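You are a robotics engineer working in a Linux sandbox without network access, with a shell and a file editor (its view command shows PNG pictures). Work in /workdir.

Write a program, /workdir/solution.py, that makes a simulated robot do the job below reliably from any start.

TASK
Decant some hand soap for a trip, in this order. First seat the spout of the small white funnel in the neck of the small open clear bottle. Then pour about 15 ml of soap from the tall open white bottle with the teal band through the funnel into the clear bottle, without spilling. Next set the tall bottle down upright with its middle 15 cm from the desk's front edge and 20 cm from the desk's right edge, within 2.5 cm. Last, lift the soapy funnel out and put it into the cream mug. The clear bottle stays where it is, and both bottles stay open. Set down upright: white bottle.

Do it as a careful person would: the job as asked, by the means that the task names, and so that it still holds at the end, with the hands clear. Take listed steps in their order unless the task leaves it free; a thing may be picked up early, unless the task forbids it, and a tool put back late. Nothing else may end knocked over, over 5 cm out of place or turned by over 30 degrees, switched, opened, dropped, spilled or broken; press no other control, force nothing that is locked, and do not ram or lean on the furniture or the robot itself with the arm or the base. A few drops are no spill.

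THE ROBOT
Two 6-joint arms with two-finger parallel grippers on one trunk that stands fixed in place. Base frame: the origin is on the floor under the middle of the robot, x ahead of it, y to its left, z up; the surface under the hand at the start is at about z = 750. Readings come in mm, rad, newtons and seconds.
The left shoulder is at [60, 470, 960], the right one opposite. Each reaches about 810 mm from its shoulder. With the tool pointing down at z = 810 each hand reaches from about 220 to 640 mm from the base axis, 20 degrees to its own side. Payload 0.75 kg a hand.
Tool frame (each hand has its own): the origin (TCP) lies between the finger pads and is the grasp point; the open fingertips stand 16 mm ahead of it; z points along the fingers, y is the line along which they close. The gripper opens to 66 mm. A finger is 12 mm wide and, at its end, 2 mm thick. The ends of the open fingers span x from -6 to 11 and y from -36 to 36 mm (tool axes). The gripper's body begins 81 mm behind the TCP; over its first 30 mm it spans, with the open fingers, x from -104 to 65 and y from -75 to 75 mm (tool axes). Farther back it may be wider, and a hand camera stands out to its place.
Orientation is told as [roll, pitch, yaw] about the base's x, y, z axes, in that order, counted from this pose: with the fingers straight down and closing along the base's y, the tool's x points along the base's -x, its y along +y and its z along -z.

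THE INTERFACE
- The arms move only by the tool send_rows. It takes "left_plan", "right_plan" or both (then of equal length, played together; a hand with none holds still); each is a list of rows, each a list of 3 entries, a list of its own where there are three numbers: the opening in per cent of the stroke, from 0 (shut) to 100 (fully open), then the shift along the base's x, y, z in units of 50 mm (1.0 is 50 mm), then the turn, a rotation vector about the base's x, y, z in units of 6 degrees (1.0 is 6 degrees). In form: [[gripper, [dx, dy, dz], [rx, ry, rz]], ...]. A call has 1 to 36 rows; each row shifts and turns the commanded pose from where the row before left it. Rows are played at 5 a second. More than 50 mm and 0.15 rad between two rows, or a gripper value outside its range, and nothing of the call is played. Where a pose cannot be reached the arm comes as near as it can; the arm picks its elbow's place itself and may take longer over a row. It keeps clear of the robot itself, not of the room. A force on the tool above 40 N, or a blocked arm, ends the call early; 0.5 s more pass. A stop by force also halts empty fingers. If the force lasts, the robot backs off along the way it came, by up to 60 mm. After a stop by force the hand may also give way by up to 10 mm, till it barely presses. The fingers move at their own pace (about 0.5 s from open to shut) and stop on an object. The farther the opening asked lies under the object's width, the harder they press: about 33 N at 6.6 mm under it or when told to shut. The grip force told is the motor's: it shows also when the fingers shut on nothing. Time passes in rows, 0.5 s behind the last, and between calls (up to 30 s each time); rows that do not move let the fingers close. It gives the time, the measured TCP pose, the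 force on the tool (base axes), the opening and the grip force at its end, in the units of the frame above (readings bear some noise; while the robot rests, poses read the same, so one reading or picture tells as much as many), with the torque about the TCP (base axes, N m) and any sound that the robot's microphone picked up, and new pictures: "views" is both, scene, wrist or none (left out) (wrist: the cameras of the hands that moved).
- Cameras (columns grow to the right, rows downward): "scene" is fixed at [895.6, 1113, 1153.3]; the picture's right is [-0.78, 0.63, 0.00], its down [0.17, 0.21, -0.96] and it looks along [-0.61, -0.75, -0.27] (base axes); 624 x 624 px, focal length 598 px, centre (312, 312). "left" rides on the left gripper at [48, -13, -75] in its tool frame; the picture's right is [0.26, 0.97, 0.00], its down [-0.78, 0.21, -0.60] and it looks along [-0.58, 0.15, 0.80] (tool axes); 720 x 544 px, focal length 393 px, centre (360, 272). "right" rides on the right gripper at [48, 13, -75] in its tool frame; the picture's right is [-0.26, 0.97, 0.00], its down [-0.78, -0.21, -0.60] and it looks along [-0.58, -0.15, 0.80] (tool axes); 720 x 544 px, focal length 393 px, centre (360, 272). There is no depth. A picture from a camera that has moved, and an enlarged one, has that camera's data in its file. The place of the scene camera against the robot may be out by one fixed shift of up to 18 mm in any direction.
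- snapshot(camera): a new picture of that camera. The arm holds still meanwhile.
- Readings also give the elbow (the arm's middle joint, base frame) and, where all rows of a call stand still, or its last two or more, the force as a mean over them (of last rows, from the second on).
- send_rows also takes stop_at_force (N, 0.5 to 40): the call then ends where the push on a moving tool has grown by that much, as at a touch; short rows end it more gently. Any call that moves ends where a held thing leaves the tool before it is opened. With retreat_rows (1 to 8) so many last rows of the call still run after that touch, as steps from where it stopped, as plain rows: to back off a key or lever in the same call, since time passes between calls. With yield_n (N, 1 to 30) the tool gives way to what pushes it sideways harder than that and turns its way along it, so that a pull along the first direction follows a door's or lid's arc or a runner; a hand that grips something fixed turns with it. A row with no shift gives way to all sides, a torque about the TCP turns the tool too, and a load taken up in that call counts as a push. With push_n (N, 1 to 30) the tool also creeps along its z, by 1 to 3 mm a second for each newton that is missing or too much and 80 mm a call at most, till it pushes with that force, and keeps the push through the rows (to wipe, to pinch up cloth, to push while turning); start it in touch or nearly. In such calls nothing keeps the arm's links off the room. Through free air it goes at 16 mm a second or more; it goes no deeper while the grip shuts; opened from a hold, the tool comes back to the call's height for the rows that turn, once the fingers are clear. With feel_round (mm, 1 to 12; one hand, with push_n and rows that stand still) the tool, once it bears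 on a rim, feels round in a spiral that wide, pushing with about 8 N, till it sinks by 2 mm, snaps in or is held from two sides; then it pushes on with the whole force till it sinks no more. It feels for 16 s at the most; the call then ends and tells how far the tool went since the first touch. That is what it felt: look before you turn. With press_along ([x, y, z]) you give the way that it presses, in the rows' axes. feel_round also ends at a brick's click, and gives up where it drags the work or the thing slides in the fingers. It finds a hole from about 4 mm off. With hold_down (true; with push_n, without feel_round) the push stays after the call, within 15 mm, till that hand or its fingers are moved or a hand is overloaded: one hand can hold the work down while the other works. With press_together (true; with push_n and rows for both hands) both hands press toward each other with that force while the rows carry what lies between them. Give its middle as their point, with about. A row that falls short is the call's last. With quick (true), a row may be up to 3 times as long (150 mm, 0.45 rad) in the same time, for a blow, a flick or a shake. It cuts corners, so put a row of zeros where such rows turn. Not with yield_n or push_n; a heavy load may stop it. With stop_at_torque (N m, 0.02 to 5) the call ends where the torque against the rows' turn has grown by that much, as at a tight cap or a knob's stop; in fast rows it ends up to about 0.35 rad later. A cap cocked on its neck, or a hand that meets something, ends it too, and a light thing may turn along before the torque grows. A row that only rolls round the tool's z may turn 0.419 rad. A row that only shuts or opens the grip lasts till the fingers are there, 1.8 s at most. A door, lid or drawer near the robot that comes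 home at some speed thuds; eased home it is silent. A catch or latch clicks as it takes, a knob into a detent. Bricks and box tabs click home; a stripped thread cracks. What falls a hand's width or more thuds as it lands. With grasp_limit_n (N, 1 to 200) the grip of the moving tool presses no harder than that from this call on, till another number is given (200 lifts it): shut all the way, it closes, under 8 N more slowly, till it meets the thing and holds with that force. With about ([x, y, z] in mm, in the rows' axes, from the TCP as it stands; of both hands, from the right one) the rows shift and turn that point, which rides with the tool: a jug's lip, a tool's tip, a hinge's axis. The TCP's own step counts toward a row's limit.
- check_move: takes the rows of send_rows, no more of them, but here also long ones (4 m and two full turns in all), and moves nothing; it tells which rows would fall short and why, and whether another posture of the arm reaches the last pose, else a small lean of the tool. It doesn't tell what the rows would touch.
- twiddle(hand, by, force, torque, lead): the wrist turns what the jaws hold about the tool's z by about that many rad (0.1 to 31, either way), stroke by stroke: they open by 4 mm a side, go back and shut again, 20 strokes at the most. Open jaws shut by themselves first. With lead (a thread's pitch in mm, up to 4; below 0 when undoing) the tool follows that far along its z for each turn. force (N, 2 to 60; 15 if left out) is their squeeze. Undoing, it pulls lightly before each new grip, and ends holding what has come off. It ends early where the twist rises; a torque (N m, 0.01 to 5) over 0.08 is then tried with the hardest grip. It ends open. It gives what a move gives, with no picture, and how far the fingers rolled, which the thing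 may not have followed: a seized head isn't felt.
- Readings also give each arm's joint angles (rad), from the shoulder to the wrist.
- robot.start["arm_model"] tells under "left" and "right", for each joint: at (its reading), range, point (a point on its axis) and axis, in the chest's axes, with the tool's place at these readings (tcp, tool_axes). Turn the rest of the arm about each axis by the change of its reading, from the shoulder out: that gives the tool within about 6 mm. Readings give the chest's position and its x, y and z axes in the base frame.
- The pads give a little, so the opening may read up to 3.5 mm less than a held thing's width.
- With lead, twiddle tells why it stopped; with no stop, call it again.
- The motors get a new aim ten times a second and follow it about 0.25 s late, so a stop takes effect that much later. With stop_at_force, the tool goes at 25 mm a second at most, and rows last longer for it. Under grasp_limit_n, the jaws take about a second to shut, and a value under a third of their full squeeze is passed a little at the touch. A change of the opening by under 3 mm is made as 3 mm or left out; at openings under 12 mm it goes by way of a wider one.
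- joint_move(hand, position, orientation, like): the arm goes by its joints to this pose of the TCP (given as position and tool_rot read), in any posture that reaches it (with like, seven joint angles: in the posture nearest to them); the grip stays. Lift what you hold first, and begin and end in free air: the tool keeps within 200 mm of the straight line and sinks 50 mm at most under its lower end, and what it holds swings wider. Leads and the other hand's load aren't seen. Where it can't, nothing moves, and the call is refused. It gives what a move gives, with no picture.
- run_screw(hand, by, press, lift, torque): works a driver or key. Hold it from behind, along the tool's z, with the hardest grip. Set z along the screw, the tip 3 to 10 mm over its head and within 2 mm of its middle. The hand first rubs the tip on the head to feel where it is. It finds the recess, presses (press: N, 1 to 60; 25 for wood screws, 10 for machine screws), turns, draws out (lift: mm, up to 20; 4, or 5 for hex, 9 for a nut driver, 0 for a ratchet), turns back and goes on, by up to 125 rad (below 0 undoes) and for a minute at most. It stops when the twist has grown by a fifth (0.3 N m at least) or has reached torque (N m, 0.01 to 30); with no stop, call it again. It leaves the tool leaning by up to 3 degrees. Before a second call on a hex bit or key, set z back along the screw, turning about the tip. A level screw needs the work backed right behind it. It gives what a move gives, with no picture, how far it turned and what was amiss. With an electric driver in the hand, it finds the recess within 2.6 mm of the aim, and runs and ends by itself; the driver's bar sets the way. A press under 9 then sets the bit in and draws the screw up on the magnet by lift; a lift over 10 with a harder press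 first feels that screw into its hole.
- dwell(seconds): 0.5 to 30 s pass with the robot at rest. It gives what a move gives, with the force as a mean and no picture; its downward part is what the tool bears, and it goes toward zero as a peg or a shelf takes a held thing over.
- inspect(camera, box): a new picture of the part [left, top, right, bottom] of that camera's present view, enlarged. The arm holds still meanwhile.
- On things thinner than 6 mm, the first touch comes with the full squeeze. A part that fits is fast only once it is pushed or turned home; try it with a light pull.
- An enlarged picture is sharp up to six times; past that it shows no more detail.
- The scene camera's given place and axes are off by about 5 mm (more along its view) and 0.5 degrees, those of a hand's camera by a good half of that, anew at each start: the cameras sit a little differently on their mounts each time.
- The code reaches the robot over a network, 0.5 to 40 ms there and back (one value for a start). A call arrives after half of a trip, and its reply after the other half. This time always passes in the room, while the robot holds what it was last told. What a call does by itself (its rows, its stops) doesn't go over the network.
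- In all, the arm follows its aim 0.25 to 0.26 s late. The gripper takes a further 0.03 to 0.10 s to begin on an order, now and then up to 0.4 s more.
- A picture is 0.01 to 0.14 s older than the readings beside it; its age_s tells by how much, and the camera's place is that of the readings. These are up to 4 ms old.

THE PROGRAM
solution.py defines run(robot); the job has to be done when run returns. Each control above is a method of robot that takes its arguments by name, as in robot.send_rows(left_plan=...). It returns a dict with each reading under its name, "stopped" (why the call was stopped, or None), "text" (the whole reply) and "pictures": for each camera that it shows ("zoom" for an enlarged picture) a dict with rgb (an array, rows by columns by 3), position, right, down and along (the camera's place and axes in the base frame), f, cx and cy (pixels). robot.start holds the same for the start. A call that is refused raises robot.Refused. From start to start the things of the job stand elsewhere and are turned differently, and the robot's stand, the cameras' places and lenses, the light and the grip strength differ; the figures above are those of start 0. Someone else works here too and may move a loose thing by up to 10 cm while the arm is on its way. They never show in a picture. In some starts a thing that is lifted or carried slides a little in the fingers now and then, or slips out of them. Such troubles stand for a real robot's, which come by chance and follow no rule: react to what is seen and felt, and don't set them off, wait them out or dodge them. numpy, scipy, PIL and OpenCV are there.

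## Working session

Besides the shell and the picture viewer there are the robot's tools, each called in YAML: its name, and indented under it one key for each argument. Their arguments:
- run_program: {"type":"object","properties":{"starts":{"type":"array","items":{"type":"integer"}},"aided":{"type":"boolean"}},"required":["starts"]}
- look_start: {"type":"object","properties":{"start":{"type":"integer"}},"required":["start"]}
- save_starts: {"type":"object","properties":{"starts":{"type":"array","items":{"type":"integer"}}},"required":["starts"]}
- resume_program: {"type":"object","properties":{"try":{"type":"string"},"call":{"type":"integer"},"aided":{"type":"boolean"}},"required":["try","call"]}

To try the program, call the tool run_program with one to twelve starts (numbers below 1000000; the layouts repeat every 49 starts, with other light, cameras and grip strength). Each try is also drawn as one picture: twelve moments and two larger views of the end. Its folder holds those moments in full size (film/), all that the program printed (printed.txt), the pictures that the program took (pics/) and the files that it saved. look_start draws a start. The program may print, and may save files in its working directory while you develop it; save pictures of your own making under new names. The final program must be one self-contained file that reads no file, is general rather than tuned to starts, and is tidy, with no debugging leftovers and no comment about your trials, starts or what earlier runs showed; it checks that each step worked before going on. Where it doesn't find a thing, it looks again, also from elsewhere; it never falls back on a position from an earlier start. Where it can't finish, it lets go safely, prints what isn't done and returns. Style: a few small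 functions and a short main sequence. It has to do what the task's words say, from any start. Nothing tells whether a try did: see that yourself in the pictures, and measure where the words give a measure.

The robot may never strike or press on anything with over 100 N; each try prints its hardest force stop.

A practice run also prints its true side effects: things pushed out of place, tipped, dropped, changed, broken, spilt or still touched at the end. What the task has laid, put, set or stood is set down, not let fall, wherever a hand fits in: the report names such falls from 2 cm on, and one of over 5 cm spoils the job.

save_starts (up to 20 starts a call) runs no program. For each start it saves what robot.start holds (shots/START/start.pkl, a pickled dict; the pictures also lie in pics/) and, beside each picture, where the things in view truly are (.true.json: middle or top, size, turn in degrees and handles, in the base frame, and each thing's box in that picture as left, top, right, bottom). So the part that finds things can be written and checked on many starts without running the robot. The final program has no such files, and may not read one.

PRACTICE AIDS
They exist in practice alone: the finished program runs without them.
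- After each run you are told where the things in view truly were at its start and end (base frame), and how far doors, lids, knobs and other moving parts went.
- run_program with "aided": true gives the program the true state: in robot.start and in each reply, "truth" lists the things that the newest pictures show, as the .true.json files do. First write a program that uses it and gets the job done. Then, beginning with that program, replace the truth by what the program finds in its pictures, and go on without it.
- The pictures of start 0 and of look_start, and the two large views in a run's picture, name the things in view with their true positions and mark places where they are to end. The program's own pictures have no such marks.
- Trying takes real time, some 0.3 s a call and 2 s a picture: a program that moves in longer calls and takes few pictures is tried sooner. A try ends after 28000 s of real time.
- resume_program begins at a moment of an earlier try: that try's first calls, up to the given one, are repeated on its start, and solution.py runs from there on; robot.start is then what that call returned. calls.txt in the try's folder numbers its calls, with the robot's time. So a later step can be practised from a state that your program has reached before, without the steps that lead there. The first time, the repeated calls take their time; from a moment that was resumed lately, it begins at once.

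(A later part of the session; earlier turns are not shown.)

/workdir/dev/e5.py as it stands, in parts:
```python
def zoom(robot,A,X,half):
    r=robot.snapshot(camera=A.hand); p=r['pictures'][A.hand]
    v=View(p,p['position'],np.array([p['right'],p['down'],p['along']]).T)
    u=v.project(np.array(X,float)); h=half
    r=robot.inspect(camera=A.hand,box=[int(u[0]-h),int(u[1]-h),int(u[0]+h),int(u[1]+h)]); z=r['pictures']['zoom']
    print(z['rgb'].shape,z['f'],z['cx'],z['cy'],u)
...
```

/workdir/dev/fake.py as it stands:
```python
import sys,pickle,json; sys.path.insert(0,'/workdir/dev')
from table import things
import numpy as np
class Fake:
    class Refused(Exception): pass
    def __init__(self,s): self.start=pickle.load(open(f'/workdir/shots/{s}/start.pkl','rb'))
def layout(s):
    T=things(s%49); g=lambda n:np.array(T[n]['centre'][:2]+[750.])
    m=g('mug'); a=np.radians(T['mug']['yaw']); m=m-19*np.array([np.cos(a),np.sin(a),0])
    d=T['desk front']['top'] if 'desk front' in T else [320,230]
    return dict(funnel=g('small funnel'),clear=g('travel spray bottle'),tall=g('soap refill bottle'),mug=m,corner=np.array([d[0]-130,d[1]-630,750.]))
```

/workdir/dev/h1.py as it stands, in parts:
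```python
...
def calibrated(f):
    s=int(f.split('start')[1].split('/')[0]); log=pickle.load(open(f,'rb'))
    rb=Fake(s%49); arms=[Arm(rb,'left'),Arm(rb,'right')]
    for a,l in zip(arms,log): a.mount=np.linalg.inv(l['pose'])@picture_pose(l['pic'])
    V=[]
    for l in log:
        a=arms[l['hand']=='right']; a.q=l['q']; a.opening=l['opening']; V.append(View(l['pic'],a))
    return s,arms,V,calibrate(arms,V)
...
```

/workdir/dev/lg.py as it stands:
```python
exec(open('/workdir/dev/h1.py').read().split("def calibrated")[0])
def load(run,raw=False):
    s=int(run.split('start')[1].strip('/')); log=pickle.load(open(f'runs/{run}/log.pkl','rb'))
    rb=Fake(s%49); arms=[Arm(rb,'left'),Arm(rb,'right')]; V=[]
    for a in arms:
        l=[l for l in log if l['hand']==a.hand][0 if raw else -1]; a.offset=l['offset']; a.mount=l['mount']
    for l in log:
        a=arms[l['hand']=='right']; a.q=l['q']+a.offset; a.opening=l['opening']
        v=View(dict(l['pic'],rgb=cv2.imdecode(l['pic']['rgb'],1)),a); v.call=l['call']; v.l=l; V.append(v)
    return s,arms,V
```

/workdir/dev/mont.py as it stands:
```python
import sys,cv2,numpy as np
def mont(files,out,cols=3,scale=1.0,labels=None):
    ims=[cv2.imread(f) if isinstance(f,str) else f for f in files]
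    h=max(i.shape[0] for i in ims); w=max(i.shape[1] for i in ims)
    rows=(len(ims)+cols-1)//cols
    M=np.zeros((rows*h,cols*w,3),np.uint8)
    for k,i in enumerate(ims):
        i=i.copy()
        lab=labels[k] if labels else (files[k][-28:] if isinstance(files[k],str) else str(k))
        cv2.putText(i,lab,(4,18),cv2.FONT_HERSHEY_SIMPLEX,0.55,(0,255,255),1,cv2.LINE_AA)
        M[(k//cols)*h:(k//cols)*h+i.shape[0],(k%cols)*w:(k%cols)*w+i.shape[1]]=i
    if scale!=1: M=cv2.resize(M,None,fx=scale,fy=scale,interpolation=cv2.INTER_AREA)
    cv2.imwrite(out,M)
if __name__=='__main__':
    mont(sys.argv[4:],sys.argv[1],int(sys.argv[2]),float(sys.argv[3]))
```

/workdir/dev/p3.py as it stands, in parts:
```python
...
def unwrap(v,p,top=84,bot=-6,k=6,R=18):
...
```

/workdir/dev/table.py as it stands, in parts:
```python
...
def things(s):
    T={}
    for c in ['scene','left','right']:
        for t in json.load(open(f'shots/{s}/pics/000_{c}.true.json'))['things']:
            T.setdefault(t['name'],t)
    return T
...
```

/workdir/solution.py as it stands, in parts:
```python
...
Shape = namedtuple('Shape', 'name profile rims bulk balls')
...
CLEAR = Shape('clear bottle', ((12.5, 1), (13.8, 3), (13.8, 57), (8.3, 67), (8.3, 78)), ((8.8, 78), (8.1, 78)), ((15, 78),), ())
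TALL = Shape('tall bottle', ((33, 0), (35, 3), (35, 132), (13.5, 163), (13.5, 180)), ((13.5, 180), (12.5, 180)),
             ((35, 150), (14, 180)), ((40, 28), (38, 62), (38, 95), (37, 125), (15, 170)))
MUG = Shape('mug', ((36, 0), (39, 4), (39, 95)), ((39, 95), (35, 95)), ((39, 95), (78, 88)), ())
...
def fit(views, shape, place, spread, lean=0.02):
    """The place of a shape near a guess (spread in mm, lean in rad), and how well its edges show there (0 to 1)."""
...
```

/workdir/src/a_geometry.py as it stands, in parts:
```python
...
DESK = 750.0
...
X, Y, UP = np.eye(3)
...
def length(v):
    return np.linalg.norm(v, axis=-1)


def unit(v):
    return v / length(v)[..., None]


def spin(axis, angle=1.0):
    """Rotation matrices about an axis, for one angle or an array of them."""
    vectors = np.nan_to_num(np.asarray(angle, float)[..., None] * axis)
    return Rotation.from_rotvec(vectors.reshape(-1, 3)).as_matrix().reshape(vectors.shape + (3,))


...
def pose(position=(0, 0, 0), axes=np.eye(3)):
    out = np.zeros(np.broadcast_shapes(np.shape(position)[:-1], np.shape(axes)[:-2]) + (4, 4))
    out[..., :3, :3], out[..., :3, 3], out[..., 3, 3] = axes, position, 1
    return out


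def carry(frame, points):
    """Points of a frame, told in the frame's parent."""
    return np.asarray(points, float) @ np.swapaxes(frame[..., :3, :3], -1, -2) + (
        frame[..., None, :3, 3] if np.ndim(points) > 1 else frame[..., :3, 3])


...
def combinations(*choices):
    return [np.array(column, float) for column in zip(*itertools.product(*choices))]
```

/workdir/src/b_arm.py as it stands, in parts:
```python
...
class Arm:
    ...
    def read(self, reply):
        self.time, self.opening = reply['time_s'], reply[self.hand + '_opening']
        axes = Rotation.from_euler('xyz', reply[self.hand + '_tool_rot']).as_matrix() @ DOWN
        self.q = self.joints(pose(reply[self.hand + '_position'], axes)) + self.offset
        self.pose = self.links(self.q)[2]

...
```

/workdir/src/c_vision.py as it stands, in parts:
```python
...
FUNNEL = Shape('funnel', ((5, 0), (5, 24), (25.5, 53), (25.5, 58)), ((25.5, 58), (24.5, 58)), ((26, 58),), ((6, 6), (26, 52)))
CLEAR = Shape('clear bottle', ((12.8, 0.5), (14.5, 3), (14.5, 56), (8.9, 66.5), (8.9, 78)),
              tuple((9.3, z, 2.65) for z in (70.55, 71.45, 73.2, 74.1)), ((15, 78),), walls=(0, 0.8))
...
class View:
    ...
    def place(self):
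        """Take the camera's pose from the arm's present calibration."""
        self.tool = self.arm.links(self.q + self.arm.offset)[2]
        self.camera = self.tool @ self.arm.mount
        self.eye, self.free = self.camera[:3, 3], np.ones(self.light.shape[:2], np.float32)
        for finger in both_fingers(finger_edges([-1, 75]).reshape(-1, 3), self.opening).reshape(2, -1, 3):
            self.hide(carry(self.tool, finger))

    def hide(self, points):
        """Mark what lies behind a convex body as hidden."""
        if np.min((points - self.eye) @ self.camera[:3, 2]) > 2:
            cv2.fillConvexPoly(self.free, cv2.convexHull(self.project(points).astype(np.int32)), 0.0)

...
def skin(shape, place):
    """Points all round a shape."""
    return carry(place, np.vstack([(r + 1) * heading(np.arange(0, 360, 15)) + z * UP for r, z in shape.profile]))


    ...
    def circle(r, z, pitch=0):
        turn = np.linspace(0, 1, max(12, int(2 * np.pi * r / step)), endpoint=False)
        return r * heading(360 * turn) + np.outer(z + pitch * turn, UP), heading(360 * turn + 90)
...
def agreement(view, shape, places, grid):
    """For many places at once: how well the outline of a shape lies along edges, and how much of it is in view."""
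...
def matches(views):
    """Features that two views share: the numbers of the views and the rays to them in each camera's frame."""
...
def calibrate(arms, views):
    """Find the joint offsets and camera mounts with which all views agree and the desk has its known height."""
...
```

View /workdir/dev/m.png

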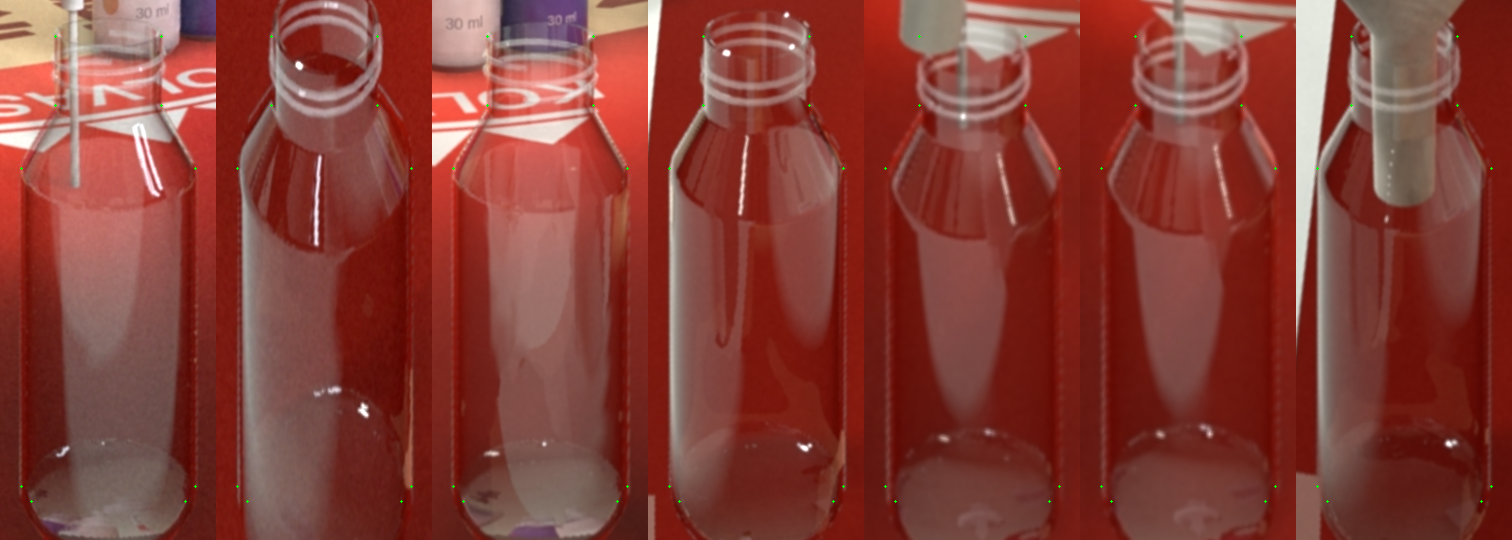

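```bash
cd /workdir/dev; cat > p6.py <<'E'
exec(open('/workdir/dev/p3.py').read().split("if __name__")[0])
ims=[]
for run,idx in (('027_start20',[12,13]),('027_start3',[12,13]),('026_start12',[-1,-12]),('026_start21',[-1])):
    s,arms,V=load(run)
    for i in idx:
        v=V[i]; P=pose(np.r_[layout(s)['clear'][:2],DESK]); o=[]; t=time.time()
        p0,sc=max((fit([v],CLEAR,P@pose(axes=spin(UP,a)),5,0.012) for a in np.radians(range(0,360,60))),key=lambda t:t[1])
        sight=unit(p0[:3,3]-v.eye); R=[]
        for d in range(-8,13,4):
            r=[fit([v],CLEAR,pose(p0[:3,3]+sight*d,spin(UP,a)),1.5,0.01) for a in np.radians(range(0,360,60))]
            p,sc=max(r,key=lambda t:t[1]); R.append((p,sc))
            o.append(f'{(p[:3,3]-p0[:3,3])@sight:.1f}:{sc:.2f}')
        p,sc=max(R,key=lambda t:t[1])
        print(*o,carry(p,78*UP)-P[:3,3],p[:2,2]*100,round(np.degrees(np.arctan2(p[1,0],p[0,0]))-things(s)["travel spray bottle"]["yaw"])%360,round(time.time()-t,1)); ims.append(unwrap(v,p))
cv2.imwrite('dev/m.png',np.hstack(ims))
E
python3 p6.py; cat ../runs/026_start21/notes.txt | head -20
```

```text
-2.6:0.46 -0.4:0.52 -0.2:0.52 -0.1:0.53 5.4:0.44 6.9:0.42 [ 4.6 -5.4 77.4] [ 1.  -0.9] 26 4.7
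-1.1:0.46 -0.2:0.47 -0.2:0.46 1.5:0.46 7.2:0.46 10.1:0.44 [ 0.6 -3.9 79.2] [-0.7 -1.5] 326 4.6
-4.5:0.47 -0.9:0.50 -0.7:0.50 -0.6:0.50 5.9:0.43 6.5:0.42 [ 5.7 -4.5 78.3] [ 0.9 -0.8] 95 5.2
-4.9:0.48 -0.8:0.50 0.2:0.50 -0.0:0.50 5.9:0.45 7.4:0.43 [ 0.7  1.5 78.5] [0.6 0.5] 35 5.3
-2.5:0.52 -0.6:0.54 0.4:0.53 1.6:0.50 8.4:0.49 9.7:0.49 [-4.  -7.5 78.7] [-2.9 -0.7] 329 5.0
-2.2:0.55 -1.2:0.55 0.1:0.55 4.3:0.51 7.6:0.51 8.9:0.51 [-3.  -7.2 77. ] [-3.5 -0.9] 269 4.0
-8.0:0.00 -4.0:0.00 0.0:0.00 4.0:0.00 8.0:0.00 12.0:0.00 [-5.9  3.3 82.2] [-0. -0.] 58 3.5
  1       true funnel [476.0, 54.0, 779.0] 0
  1       true clear [578.0, -137.0, 789.0] 0
  1       true tall [474.0, -216.0, 840.0] 0
  1       true mug [277.0, 203.0, 797.0] 0
 26 calibration 24.16 [ 0.3  0.   0.1 -0.7  1.4 -1. ] [-0.3  0.1  0.1  0.5  2.4 -3.2]
 26 corner [ 234. -450.  750.] 1.20
 26 search tall bottle [ 468. -216.  750.] ax[0. 0.] 0.58
 26 search mug [272. 220. 750.] ax[0. 0.] 0.44
 26 search clear bottle [ 572. -136.  750.] ax[0. 0.] 0.25
 26 search funnel [472.  52. 750.] ax[0. 0.] 0.54
 26 funnel grip right 50.00 30.00 21.65
 28       true funnel [497.0, 103.0, 781.0] 66
 29       true funnel [500.0, 111.0, 778.0] 57
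 29 see funnel [488.2  65.3 759.3] ax[-0.7 -0.7] 0.12
 29 TROUBLE the funnel is not where it was
```

View /workdir/dev/m.png

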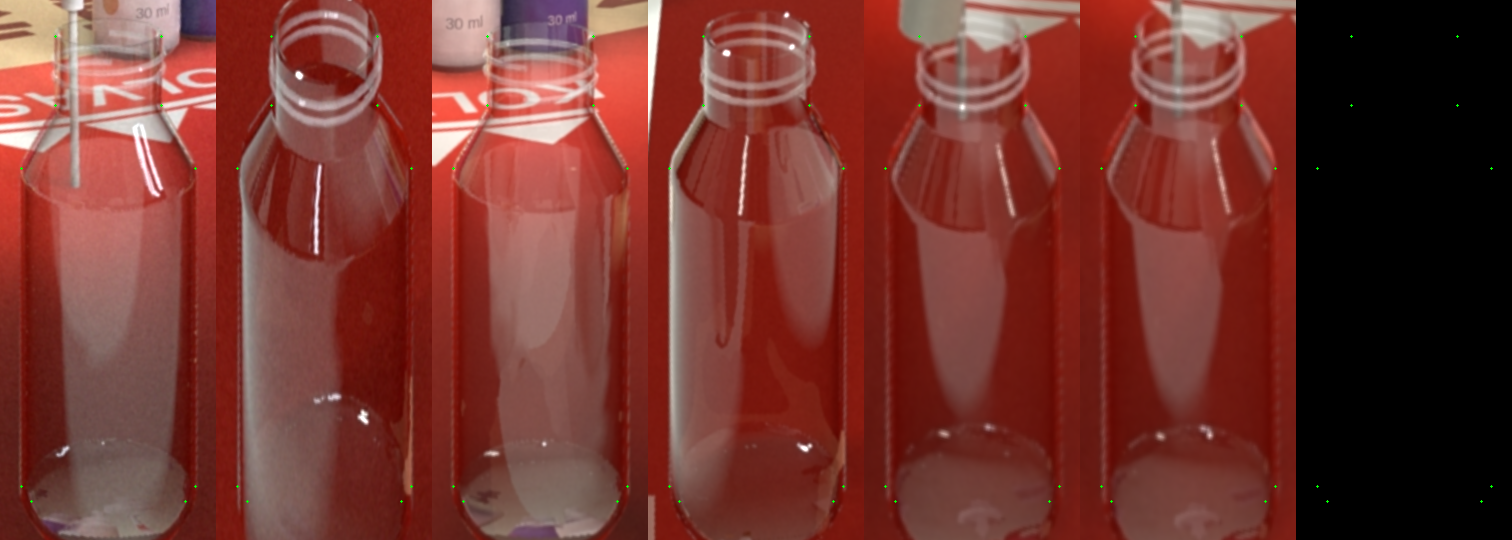

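```bash
cd /workdir; sed -i 's/(14.5, 56), (8.9, 66.5)/(14.5, 55.3), (8.9, 66.2)/' src/c_vision.py; grep -h calibration runs/02[5-7]*/notes.txt; cd dev; cat > p7.py <<'E'
exec(open('/workdir/dev/lg.py').read())
s,arms,V=load(sys.argv[1],raw=True); V=V[:12]
print(calibrate(arms,V))
first,second,a,b=matches(V)
cam=np.array([v.camera for v in V]); u,v=(np.einsum('nij,nj->ni',cam[k,:3,:3],r) for k,r in((first,a),(second,b)))
base,across=cam[second,:3,3]-cam[first,:3,3],np.cross(u,v)
apart=np.sum(base*across,1)/np.hypot(length(np.cross(base,u)),length(np.cross(base,v)))*393
good=np.abs(apart)<2
print(len(a),good.sum())
M=np.zeros((12,12),int)
for i,j,g in zip(first,second,good): M[i,j]+=1; M[j,i]+=g
print(M)
ims=[]
for k,vw in enumerate(V):
    im=np.clip(vw.light[...,::-1],0,255).astype(np.uint8).copy()
    for idx,r in((first,a),(second,b)):
        for rr,g in zip(r[idx==k],good[idx==k]): cv2.circle(im,tuple((rr[:2]/rr[2]*vw.f+vw.centre).astype(int).tolist()),4,(0,255,0) if g else (255,0,0),1)
    ims.append(cv2.resize(im,None,fx=.5,fy=.5,interpolation=cv2.INTER_AREA))
cv2.imwrite('dev/m.png',np.vstack([np.hstack(ims[i:i+4]) for i in (0,4,8)]))
E
python3 p7.py 026_start21
```

```text
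 26 calibration 1.50 [ 0.9 -0.  -0.  -2.9  0.  -0.8] [ 0.5 -0.  -0.  -1.6  0.4  0.6]
 26 calibration 24.16 [ 0.3  0.   0.1 -0.7  1.4 -1. ] [-0.3  0.1  0.1  0.5  2.4 -3.2]
 26 calibration 2.00 [ 0.  -0.2 -0.1 -0.6 -0.2  1.3] [ 1.5 -0.  -0.1 -4.5 -0.6  2.5]
 26 calibration 1.13 [ 1.1  0.2  0.  -1.4 -2.5  1.1] [-1.2  0.  -0.1  1.2  1.5  1.5]
 26 calibration 1.92 [ 0.2 -0.2 -0.1 -0.6 -0.1  1.3] [ 1.5 -0.  -0.1 -4.4 -0.5  2.5]
24.15839798173488
1070 389
[[ 0 15 22  8 14 16 40 19 10 24 19 23]
 [ 5  0 40  8 10 36  3  8  8  9 10  5]
 [18 16  0 14 31 80 20  4 10 17 14 10]
 [ 2  0  5  0  7 21 14  7  6  7 11 10]
 [ 1  1 13  2  0 28  6  8  3 13  9  5]
 [ 9  3 69  1  4  0  8  6  6  3  4 14]
 [22  3  7  0  0  2  0 14 11 14 17 18]
 [ 6  1  1  1  2  0  2  0  5  5 17  9]
 [ 3  0  5  0  0  1  5  1  0 59 21 57]
 [ 3  3  3  1  0  1  3  0 31  0 19 27]
 [ 7  1  1  0  1  0  3  2  7  7  0 34]
 [ 8  0  1  1  0  8  9  0 41 17 19  0]]
```

View /workdir/dev/m.png

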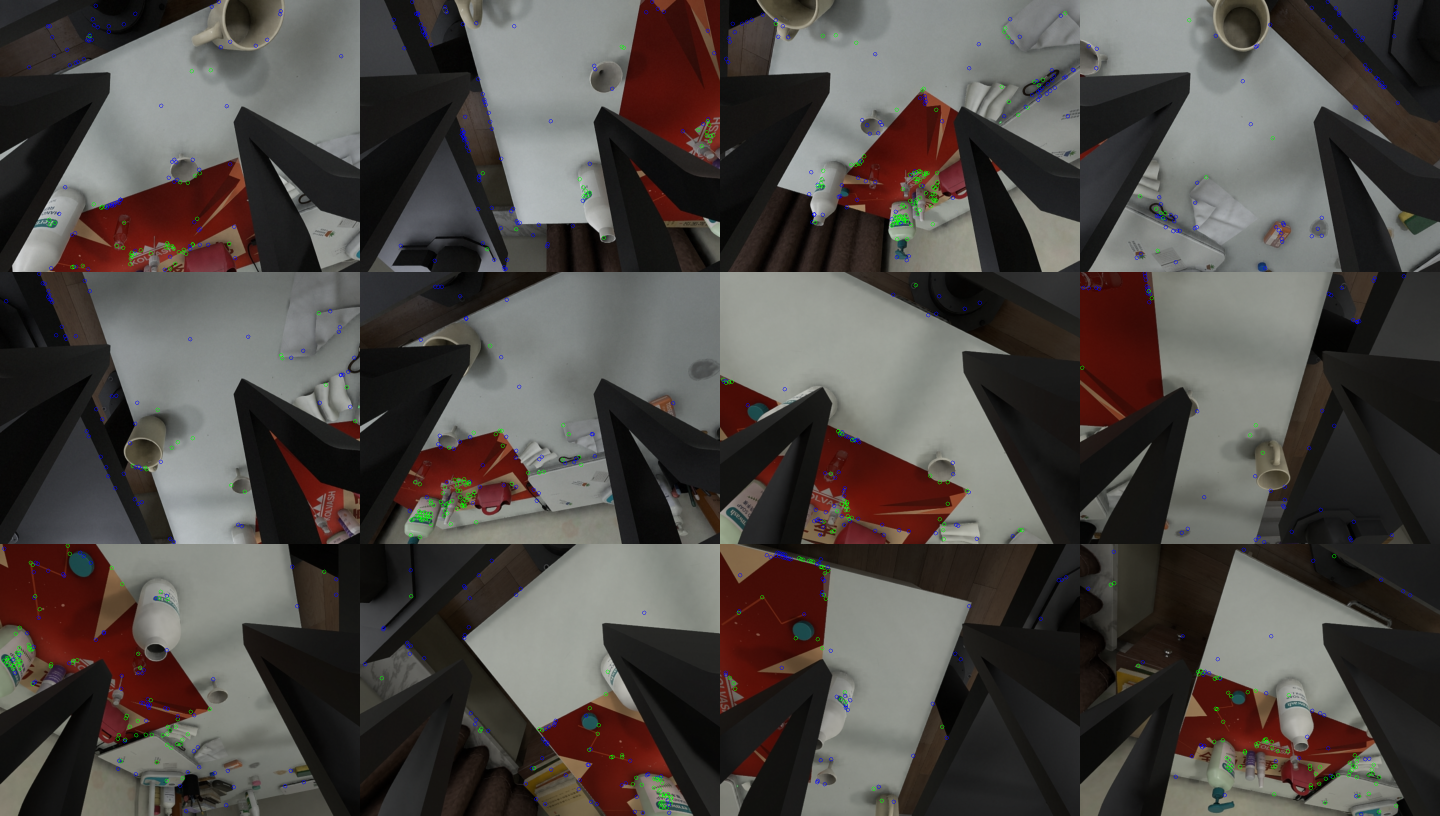

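```bash
cd /workdir/dev; cat > p8.py <<'E'
exec(open('/workdir/dev/lg.py').read())
import pickle
SV=[]
for f in sorted(glob.glob('runs/025*/log.pkl')):
    s,arms,V,med=calibrated(f); SV.append((s,V))
for run in ('026_start12','026_start21','026_start3','027_start20'):
    s,arms,V=load(run[:]); SV.append((s,V[:12]))
OLD=Shape('o',((12.5, 1), (13.8, 3), (13.8, 57), (8.3, 67), (8.3, 78)), ((8.8, 78), (8.1, 78)), ((15, 78),))
ONE=Shape('o',((12.5, 1), (14.1, 3), (14.1, 55.3), (8.5, 66.2), (8.5, 78)), ((9.3, 73),), ((15, 78),))
NO=Shape('o',((12.5, 1), (14.1, 3), (14.1, 55.3), (8.5, 66.2), (8.5, 78)), (), ((15, 78),))
from scipy.ndimage import maximum_filter
xs,ys=range(180,660,4),range(-380,540,4); x,y=combinations(xs,ys); pl=pose(np.c_[x,y,0*x+DESK])
for s,V in SV:
    L=layout(s); P=L['clear']; near=length(pl[:,:3,3]-P)<12; far=length(pl[:,:3,3]-P)>30; o=f'{s:2d}'
    for v in V:
        v.place(); v.hide(skin(TALL,pose(L['tall']))); v.hide(skin(MUG,pose(L['mug'])))
    for sh,g in ((OLD,4),(CLEAR,4),(ONE,4),(NO,4),(CLEAR,6)):
        A=np.array([agreement(v,sh,pl,g) for v in V])
        sc=A[:,0].sum(0)/(A[:,1].sum(0)+.3*np.sqrt(12))
        m=maximum_filter(A[:,0].reshape(12,len(xs),len(ys)),(1,3,3)).reshape(12,-1).sum(0)/(A[:,1].sum(0)+.3*np.sqrt(12))
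        o+=f' | {sc[near].max():.2f} {sc[far].max():.2f} ; {m[near].max():.2f} {m[far].max():.2f}'
    print(o,flush=True)
E
python3 p8.py
```

```text
Traceback (most recent call last):
  File "/workdir/dev/p8.py", line 5, in <module>
    s,arms,V,med=calibrated(f); SV.append((s,V))
                 ^^^^^^^^^^
NameError: name 'calibrated' is not defined. Did you mean: 'calibrate'?
```

```bash
cd /workdir/dev; sed -i "1a exec('def calibrated'+open('/workdir/dev/h1.py').read().split('def calibrated')[1].split('if __name__')[0])" p8.py; time python3 p8.py
```

```text
Traceback (most recent call last):
  File "/workdir/dev/p8.py", line 21, in <module>
    m=maximum_filter(A[:,0].reshape(12,len(xs),len(ys)),(1,3,3)).reshape(12,-1).sum(0)/(A[:,1].sum(0)+.3*np.sqrt(12))
                     ~~~~~~~~~~~~~~^^^^^^^^^^^^^^^^^^^^
ValueError: cannot reshape array of size 386400 into shape (12,120,230)

real	0m38.070s
user	0m40.932s
sys	0m4.697s
```

```bash
cd /workdir/dev; sed -i "s/SV.append((s,V))/SV.append((s,V[-12:]))/" p8.py; time python3 p8.py
```

```text
 0 | 0.32 0.14 ; 0.38 0.17 | 0.35 0.12 ; 0.39 0.19 | 0.35 0.14 ; 0.38 0.22 | 0.34 0.19 ; 0.37 0.28 | 0.31 0.12 ; 0.33 0.16
12 | 0.23 0.16 ; 0.35 0.20 | 0.28 0.15 ; 0.36 0.15 | 0.28 0.17 ; 0.35 0.18 | 0.24 0.21 ; 0.33 0.26 | 0.28 0.14 ; 0.33 0.15
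15 | 0.29 0.13 ; 0.33 0.30 | 0.31 0.13 ; 0.34 0.23 | 0.31 0.16 ; 0.35 0.22 | 0.31 0.22 ; 0.37 0.31 | 0.31 0.13 ; 0.33 0.23
21 | 0.28 0.15 ; 0.36 0.20 | 0.35 0.13 ; 0.38 0.18 | 0.36 0.15 ; 0.40 0.19 | 0.35 0.19 ; 0.40 0.25 | 0.28 0.13 ; 0.31 0.18
27 | 0.34 0.14 ; 0.41 0.18 | 0.40 0.15 ; 0.43 0.19 | 0.39 0.20 ; 0.42 0.21 | 0.36 0.28 ; 0.43 0.29 | 0.37 0.13 ; 0.39 0.19
 3 | 0.31 0.10 ; 0.39 0.17 | 0.37 0.10 ; 0.41 0.20 | 0.37 0.11 ; 0.40 0.21 | 0.34 0.15 ; 0.38 0.21 | 0.33 0.10 ; 0.36 0.19
39 | 0.30 0.11 ; 0.39 0.19 | 0.37 0.12 ; 0.41 0.24 | 0.36 0.13 ; 0.40 0.25 | 0.32 0.16 ; 0.36 0.26 | 0.35 0.12 ; 0.38 0.24
 9 | 0.31 0.16 ; 0.36 0.23 | 0.32 0.16 ; 0.36 0.24 | 0.29 0.16 ; 0.35 0.26 | 0.26 0.19 ; 0.34 0.32 | 0.29 0.15 ; 0.32 0.26
12 | 0.30 0.14 ; 0.36 0.21 | 0.35 0.13 ; 0.38 0.18 | 0.34 0.14 ; 0.36 0.20 | 0.30 0.19 ; 0.34 0.27 | 0.32 0.13 ; 0.34 0.17
21 | 0.15 0.14 ; 0.24 0.24 | 0.15 0.14 ; 0.23 0.23 | 0.15 0.16 ; 0.23 0.28 | 0.14 0.19 ; 0.22 0.36 | 0.15 0.12 ; 0.22 0.22
 3 | 0.32 0.12 ; 0.39 0.23 | 0.35 0.14 ; 0.41 0.19 | 0.34 0.15 ; 0.41 0.20 | 0.31 0.16 ; 0.41 0.28 | 0.33 0.12 ; 0.36 0.16
20 | 0.44 0.14 ; 0.45 0.57 | 0.47 0.12 ; 0.47 0.52 | 0.46 0.16 ; 0.46 0.60 | 0.43 0.23 ; 0.44 0.69 | 0.41 0.12 ; 0.42 0.46
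real	2m58.623s
user	3m3.168s
sys	0m4.757s
```

```bash
cd /workdir; python3 - <<'E'
import glob,cv2,numpy as np
fs=sorted(glob.glob('runs/018_start1/pics/*zoom.png'))[8:]+sorted(glob.glob('runs/019_start1/pics/*zoom.png'))[:5]
print(fs)
ims=[cv2.resize(cv2.imread(f)[::-1,::-1],None,fx=.55,fy=.55,interpolation=cv2.INTER_AREA) for f in fs[:8]]
cv2.imwrite('dev/m.png',np.vstack([np.hstack(ims[:4]),np.hstack(ims[4:8])]))
E
cat runs/018_start1/printed.txt | tail -20 | cut -c1-220; cat runs/019_start1/printed.txt | head -12 | cut -c1-220
```

```text
['runs/018_start1/pics/131_zoom.png', 'runs/018_start1/pics/134_zoom.png', 'runs/018_start1/pics/137_zoom.png', 'runs/018_start1/pics/141_zoom.png', 'runs/019_start1/pics/144_zoom.png', 'runs/019_start1/pics/146_zoom.png', 'runs/019_start1/pics/148_zoom.png', 'runs/019_start1/pics/150_zoom.png', 'runs/019_start1/pics/152_zoom.png']
58 79.7 [ 1.11  0.68  1.82  1.07 -1.11  1.56] ([469.0, -125.0, 850.0], 59, {}) ([437.0, -39.0, 789.0], 0, {}) [0.3, 0.52, 0.07]
61 80.5 [ 1.11  0.68  1.81  1.07 -1.11  1.49] ([472.0, -124.0, 862.0], 62, {}) ([437.0, -39.0, 789.0], 0, {}) [0.25, 0.17, 0.23]
64 81.3 [ 1.11  0.68  1.8   1.07 -1.13  1.44] ([474.0, -124.0, 871.0], 64, {}) ([437.0, -39.0, 789.0], 0, {}) [0.22, 0.41, 0.31]
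67 82.3 [ 1.11  0.68  1.8   1.07 -1.14  1.39] ([474.0, -126.0, 876.0], 67, {}) ([437.0, -39.0, 789.0], 0, {}) [0.22, 0.41, 0.31]
70 83.1 [ 1.12  0.68  1.8   1.08 -1.14  1.34] ([474.0, -128.0, 880.0], 70, {}) ([437.0, -39.0, 789.0], 0, {}) [0.26, 0.6, 0.08]
73 83.9 [ 1.12  0.68  1.8   1.07 -1.15  1.29] ([475.0, -128.0, 886.0], 73, {}) ([437.0, -39.0, 789.0], 0, {}) [0.31, 0.37, 0.12]
76 84.7 [ 1.12  0.69  1.78  1.07 -1.16  1.24] ([474.0, -127.0, 889.0], 76, {}) ([437.0, -39.0, 789.0], 0, {}) [0.21, 0.35, 0.29]
79 85.5 [ 1.12  0.7   1.78  1.07 -1.17  1.19] ([475.0, -128.0, 894.0], 79, {}) ([437.0, -39.0, 789.0], 0, {}) [0.26, 0.58, 0.16]
82 86.3 [ 1.12  0.7   1.78  1.07 -1.19  1.13] ([475.0, -130.0, 898.0], 83, {}) ([437.0, -39.0, 789.0], 0, {}) [0.24, 0.49, 0.22]
85 87.1 [ 1.12  0.7   1.78  1.06 -1.19  1.1 ] ([475.0, -129.0, 903.0], 85, {}) ([437.0, -39.0, 789.0], 0, {}) [0.28, 0.61, 0.14]
88 87.9 [ 1.13  0.71  1.77  1.06 -1.2   1.03] ([475.0, -128.0, 909.0], 89, {}) ([437.0, -39.0, 789.0], 0, {}) [0.19, 0.41, 0.3]
91 88.7 [ 1.13  0.71  1.77  1.06 -1.21  0.99] ([474.0, -127.0, 913.0], 91, {}) ([437.0, -39.0, 789.0], 0, {}) [0.22, 0.54, 0.14]
89.7 ht_joint angles: [1.127, 0.712, 0.0, 1.768, 1.058, -1.206, 0.986]
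right_elbow: [162.8, -252.0, 1148.1]
chest position: [0.1, 0.1, 960.0]
chest axes: [[1.0, 0.0, 0.0], [0.0, 1.0, 0.0], [0.0, 0.0, 1.0]]
90.8 
91.9 
92.9 
94.5 
96.0 
97.6 
99.1 
102.7
```

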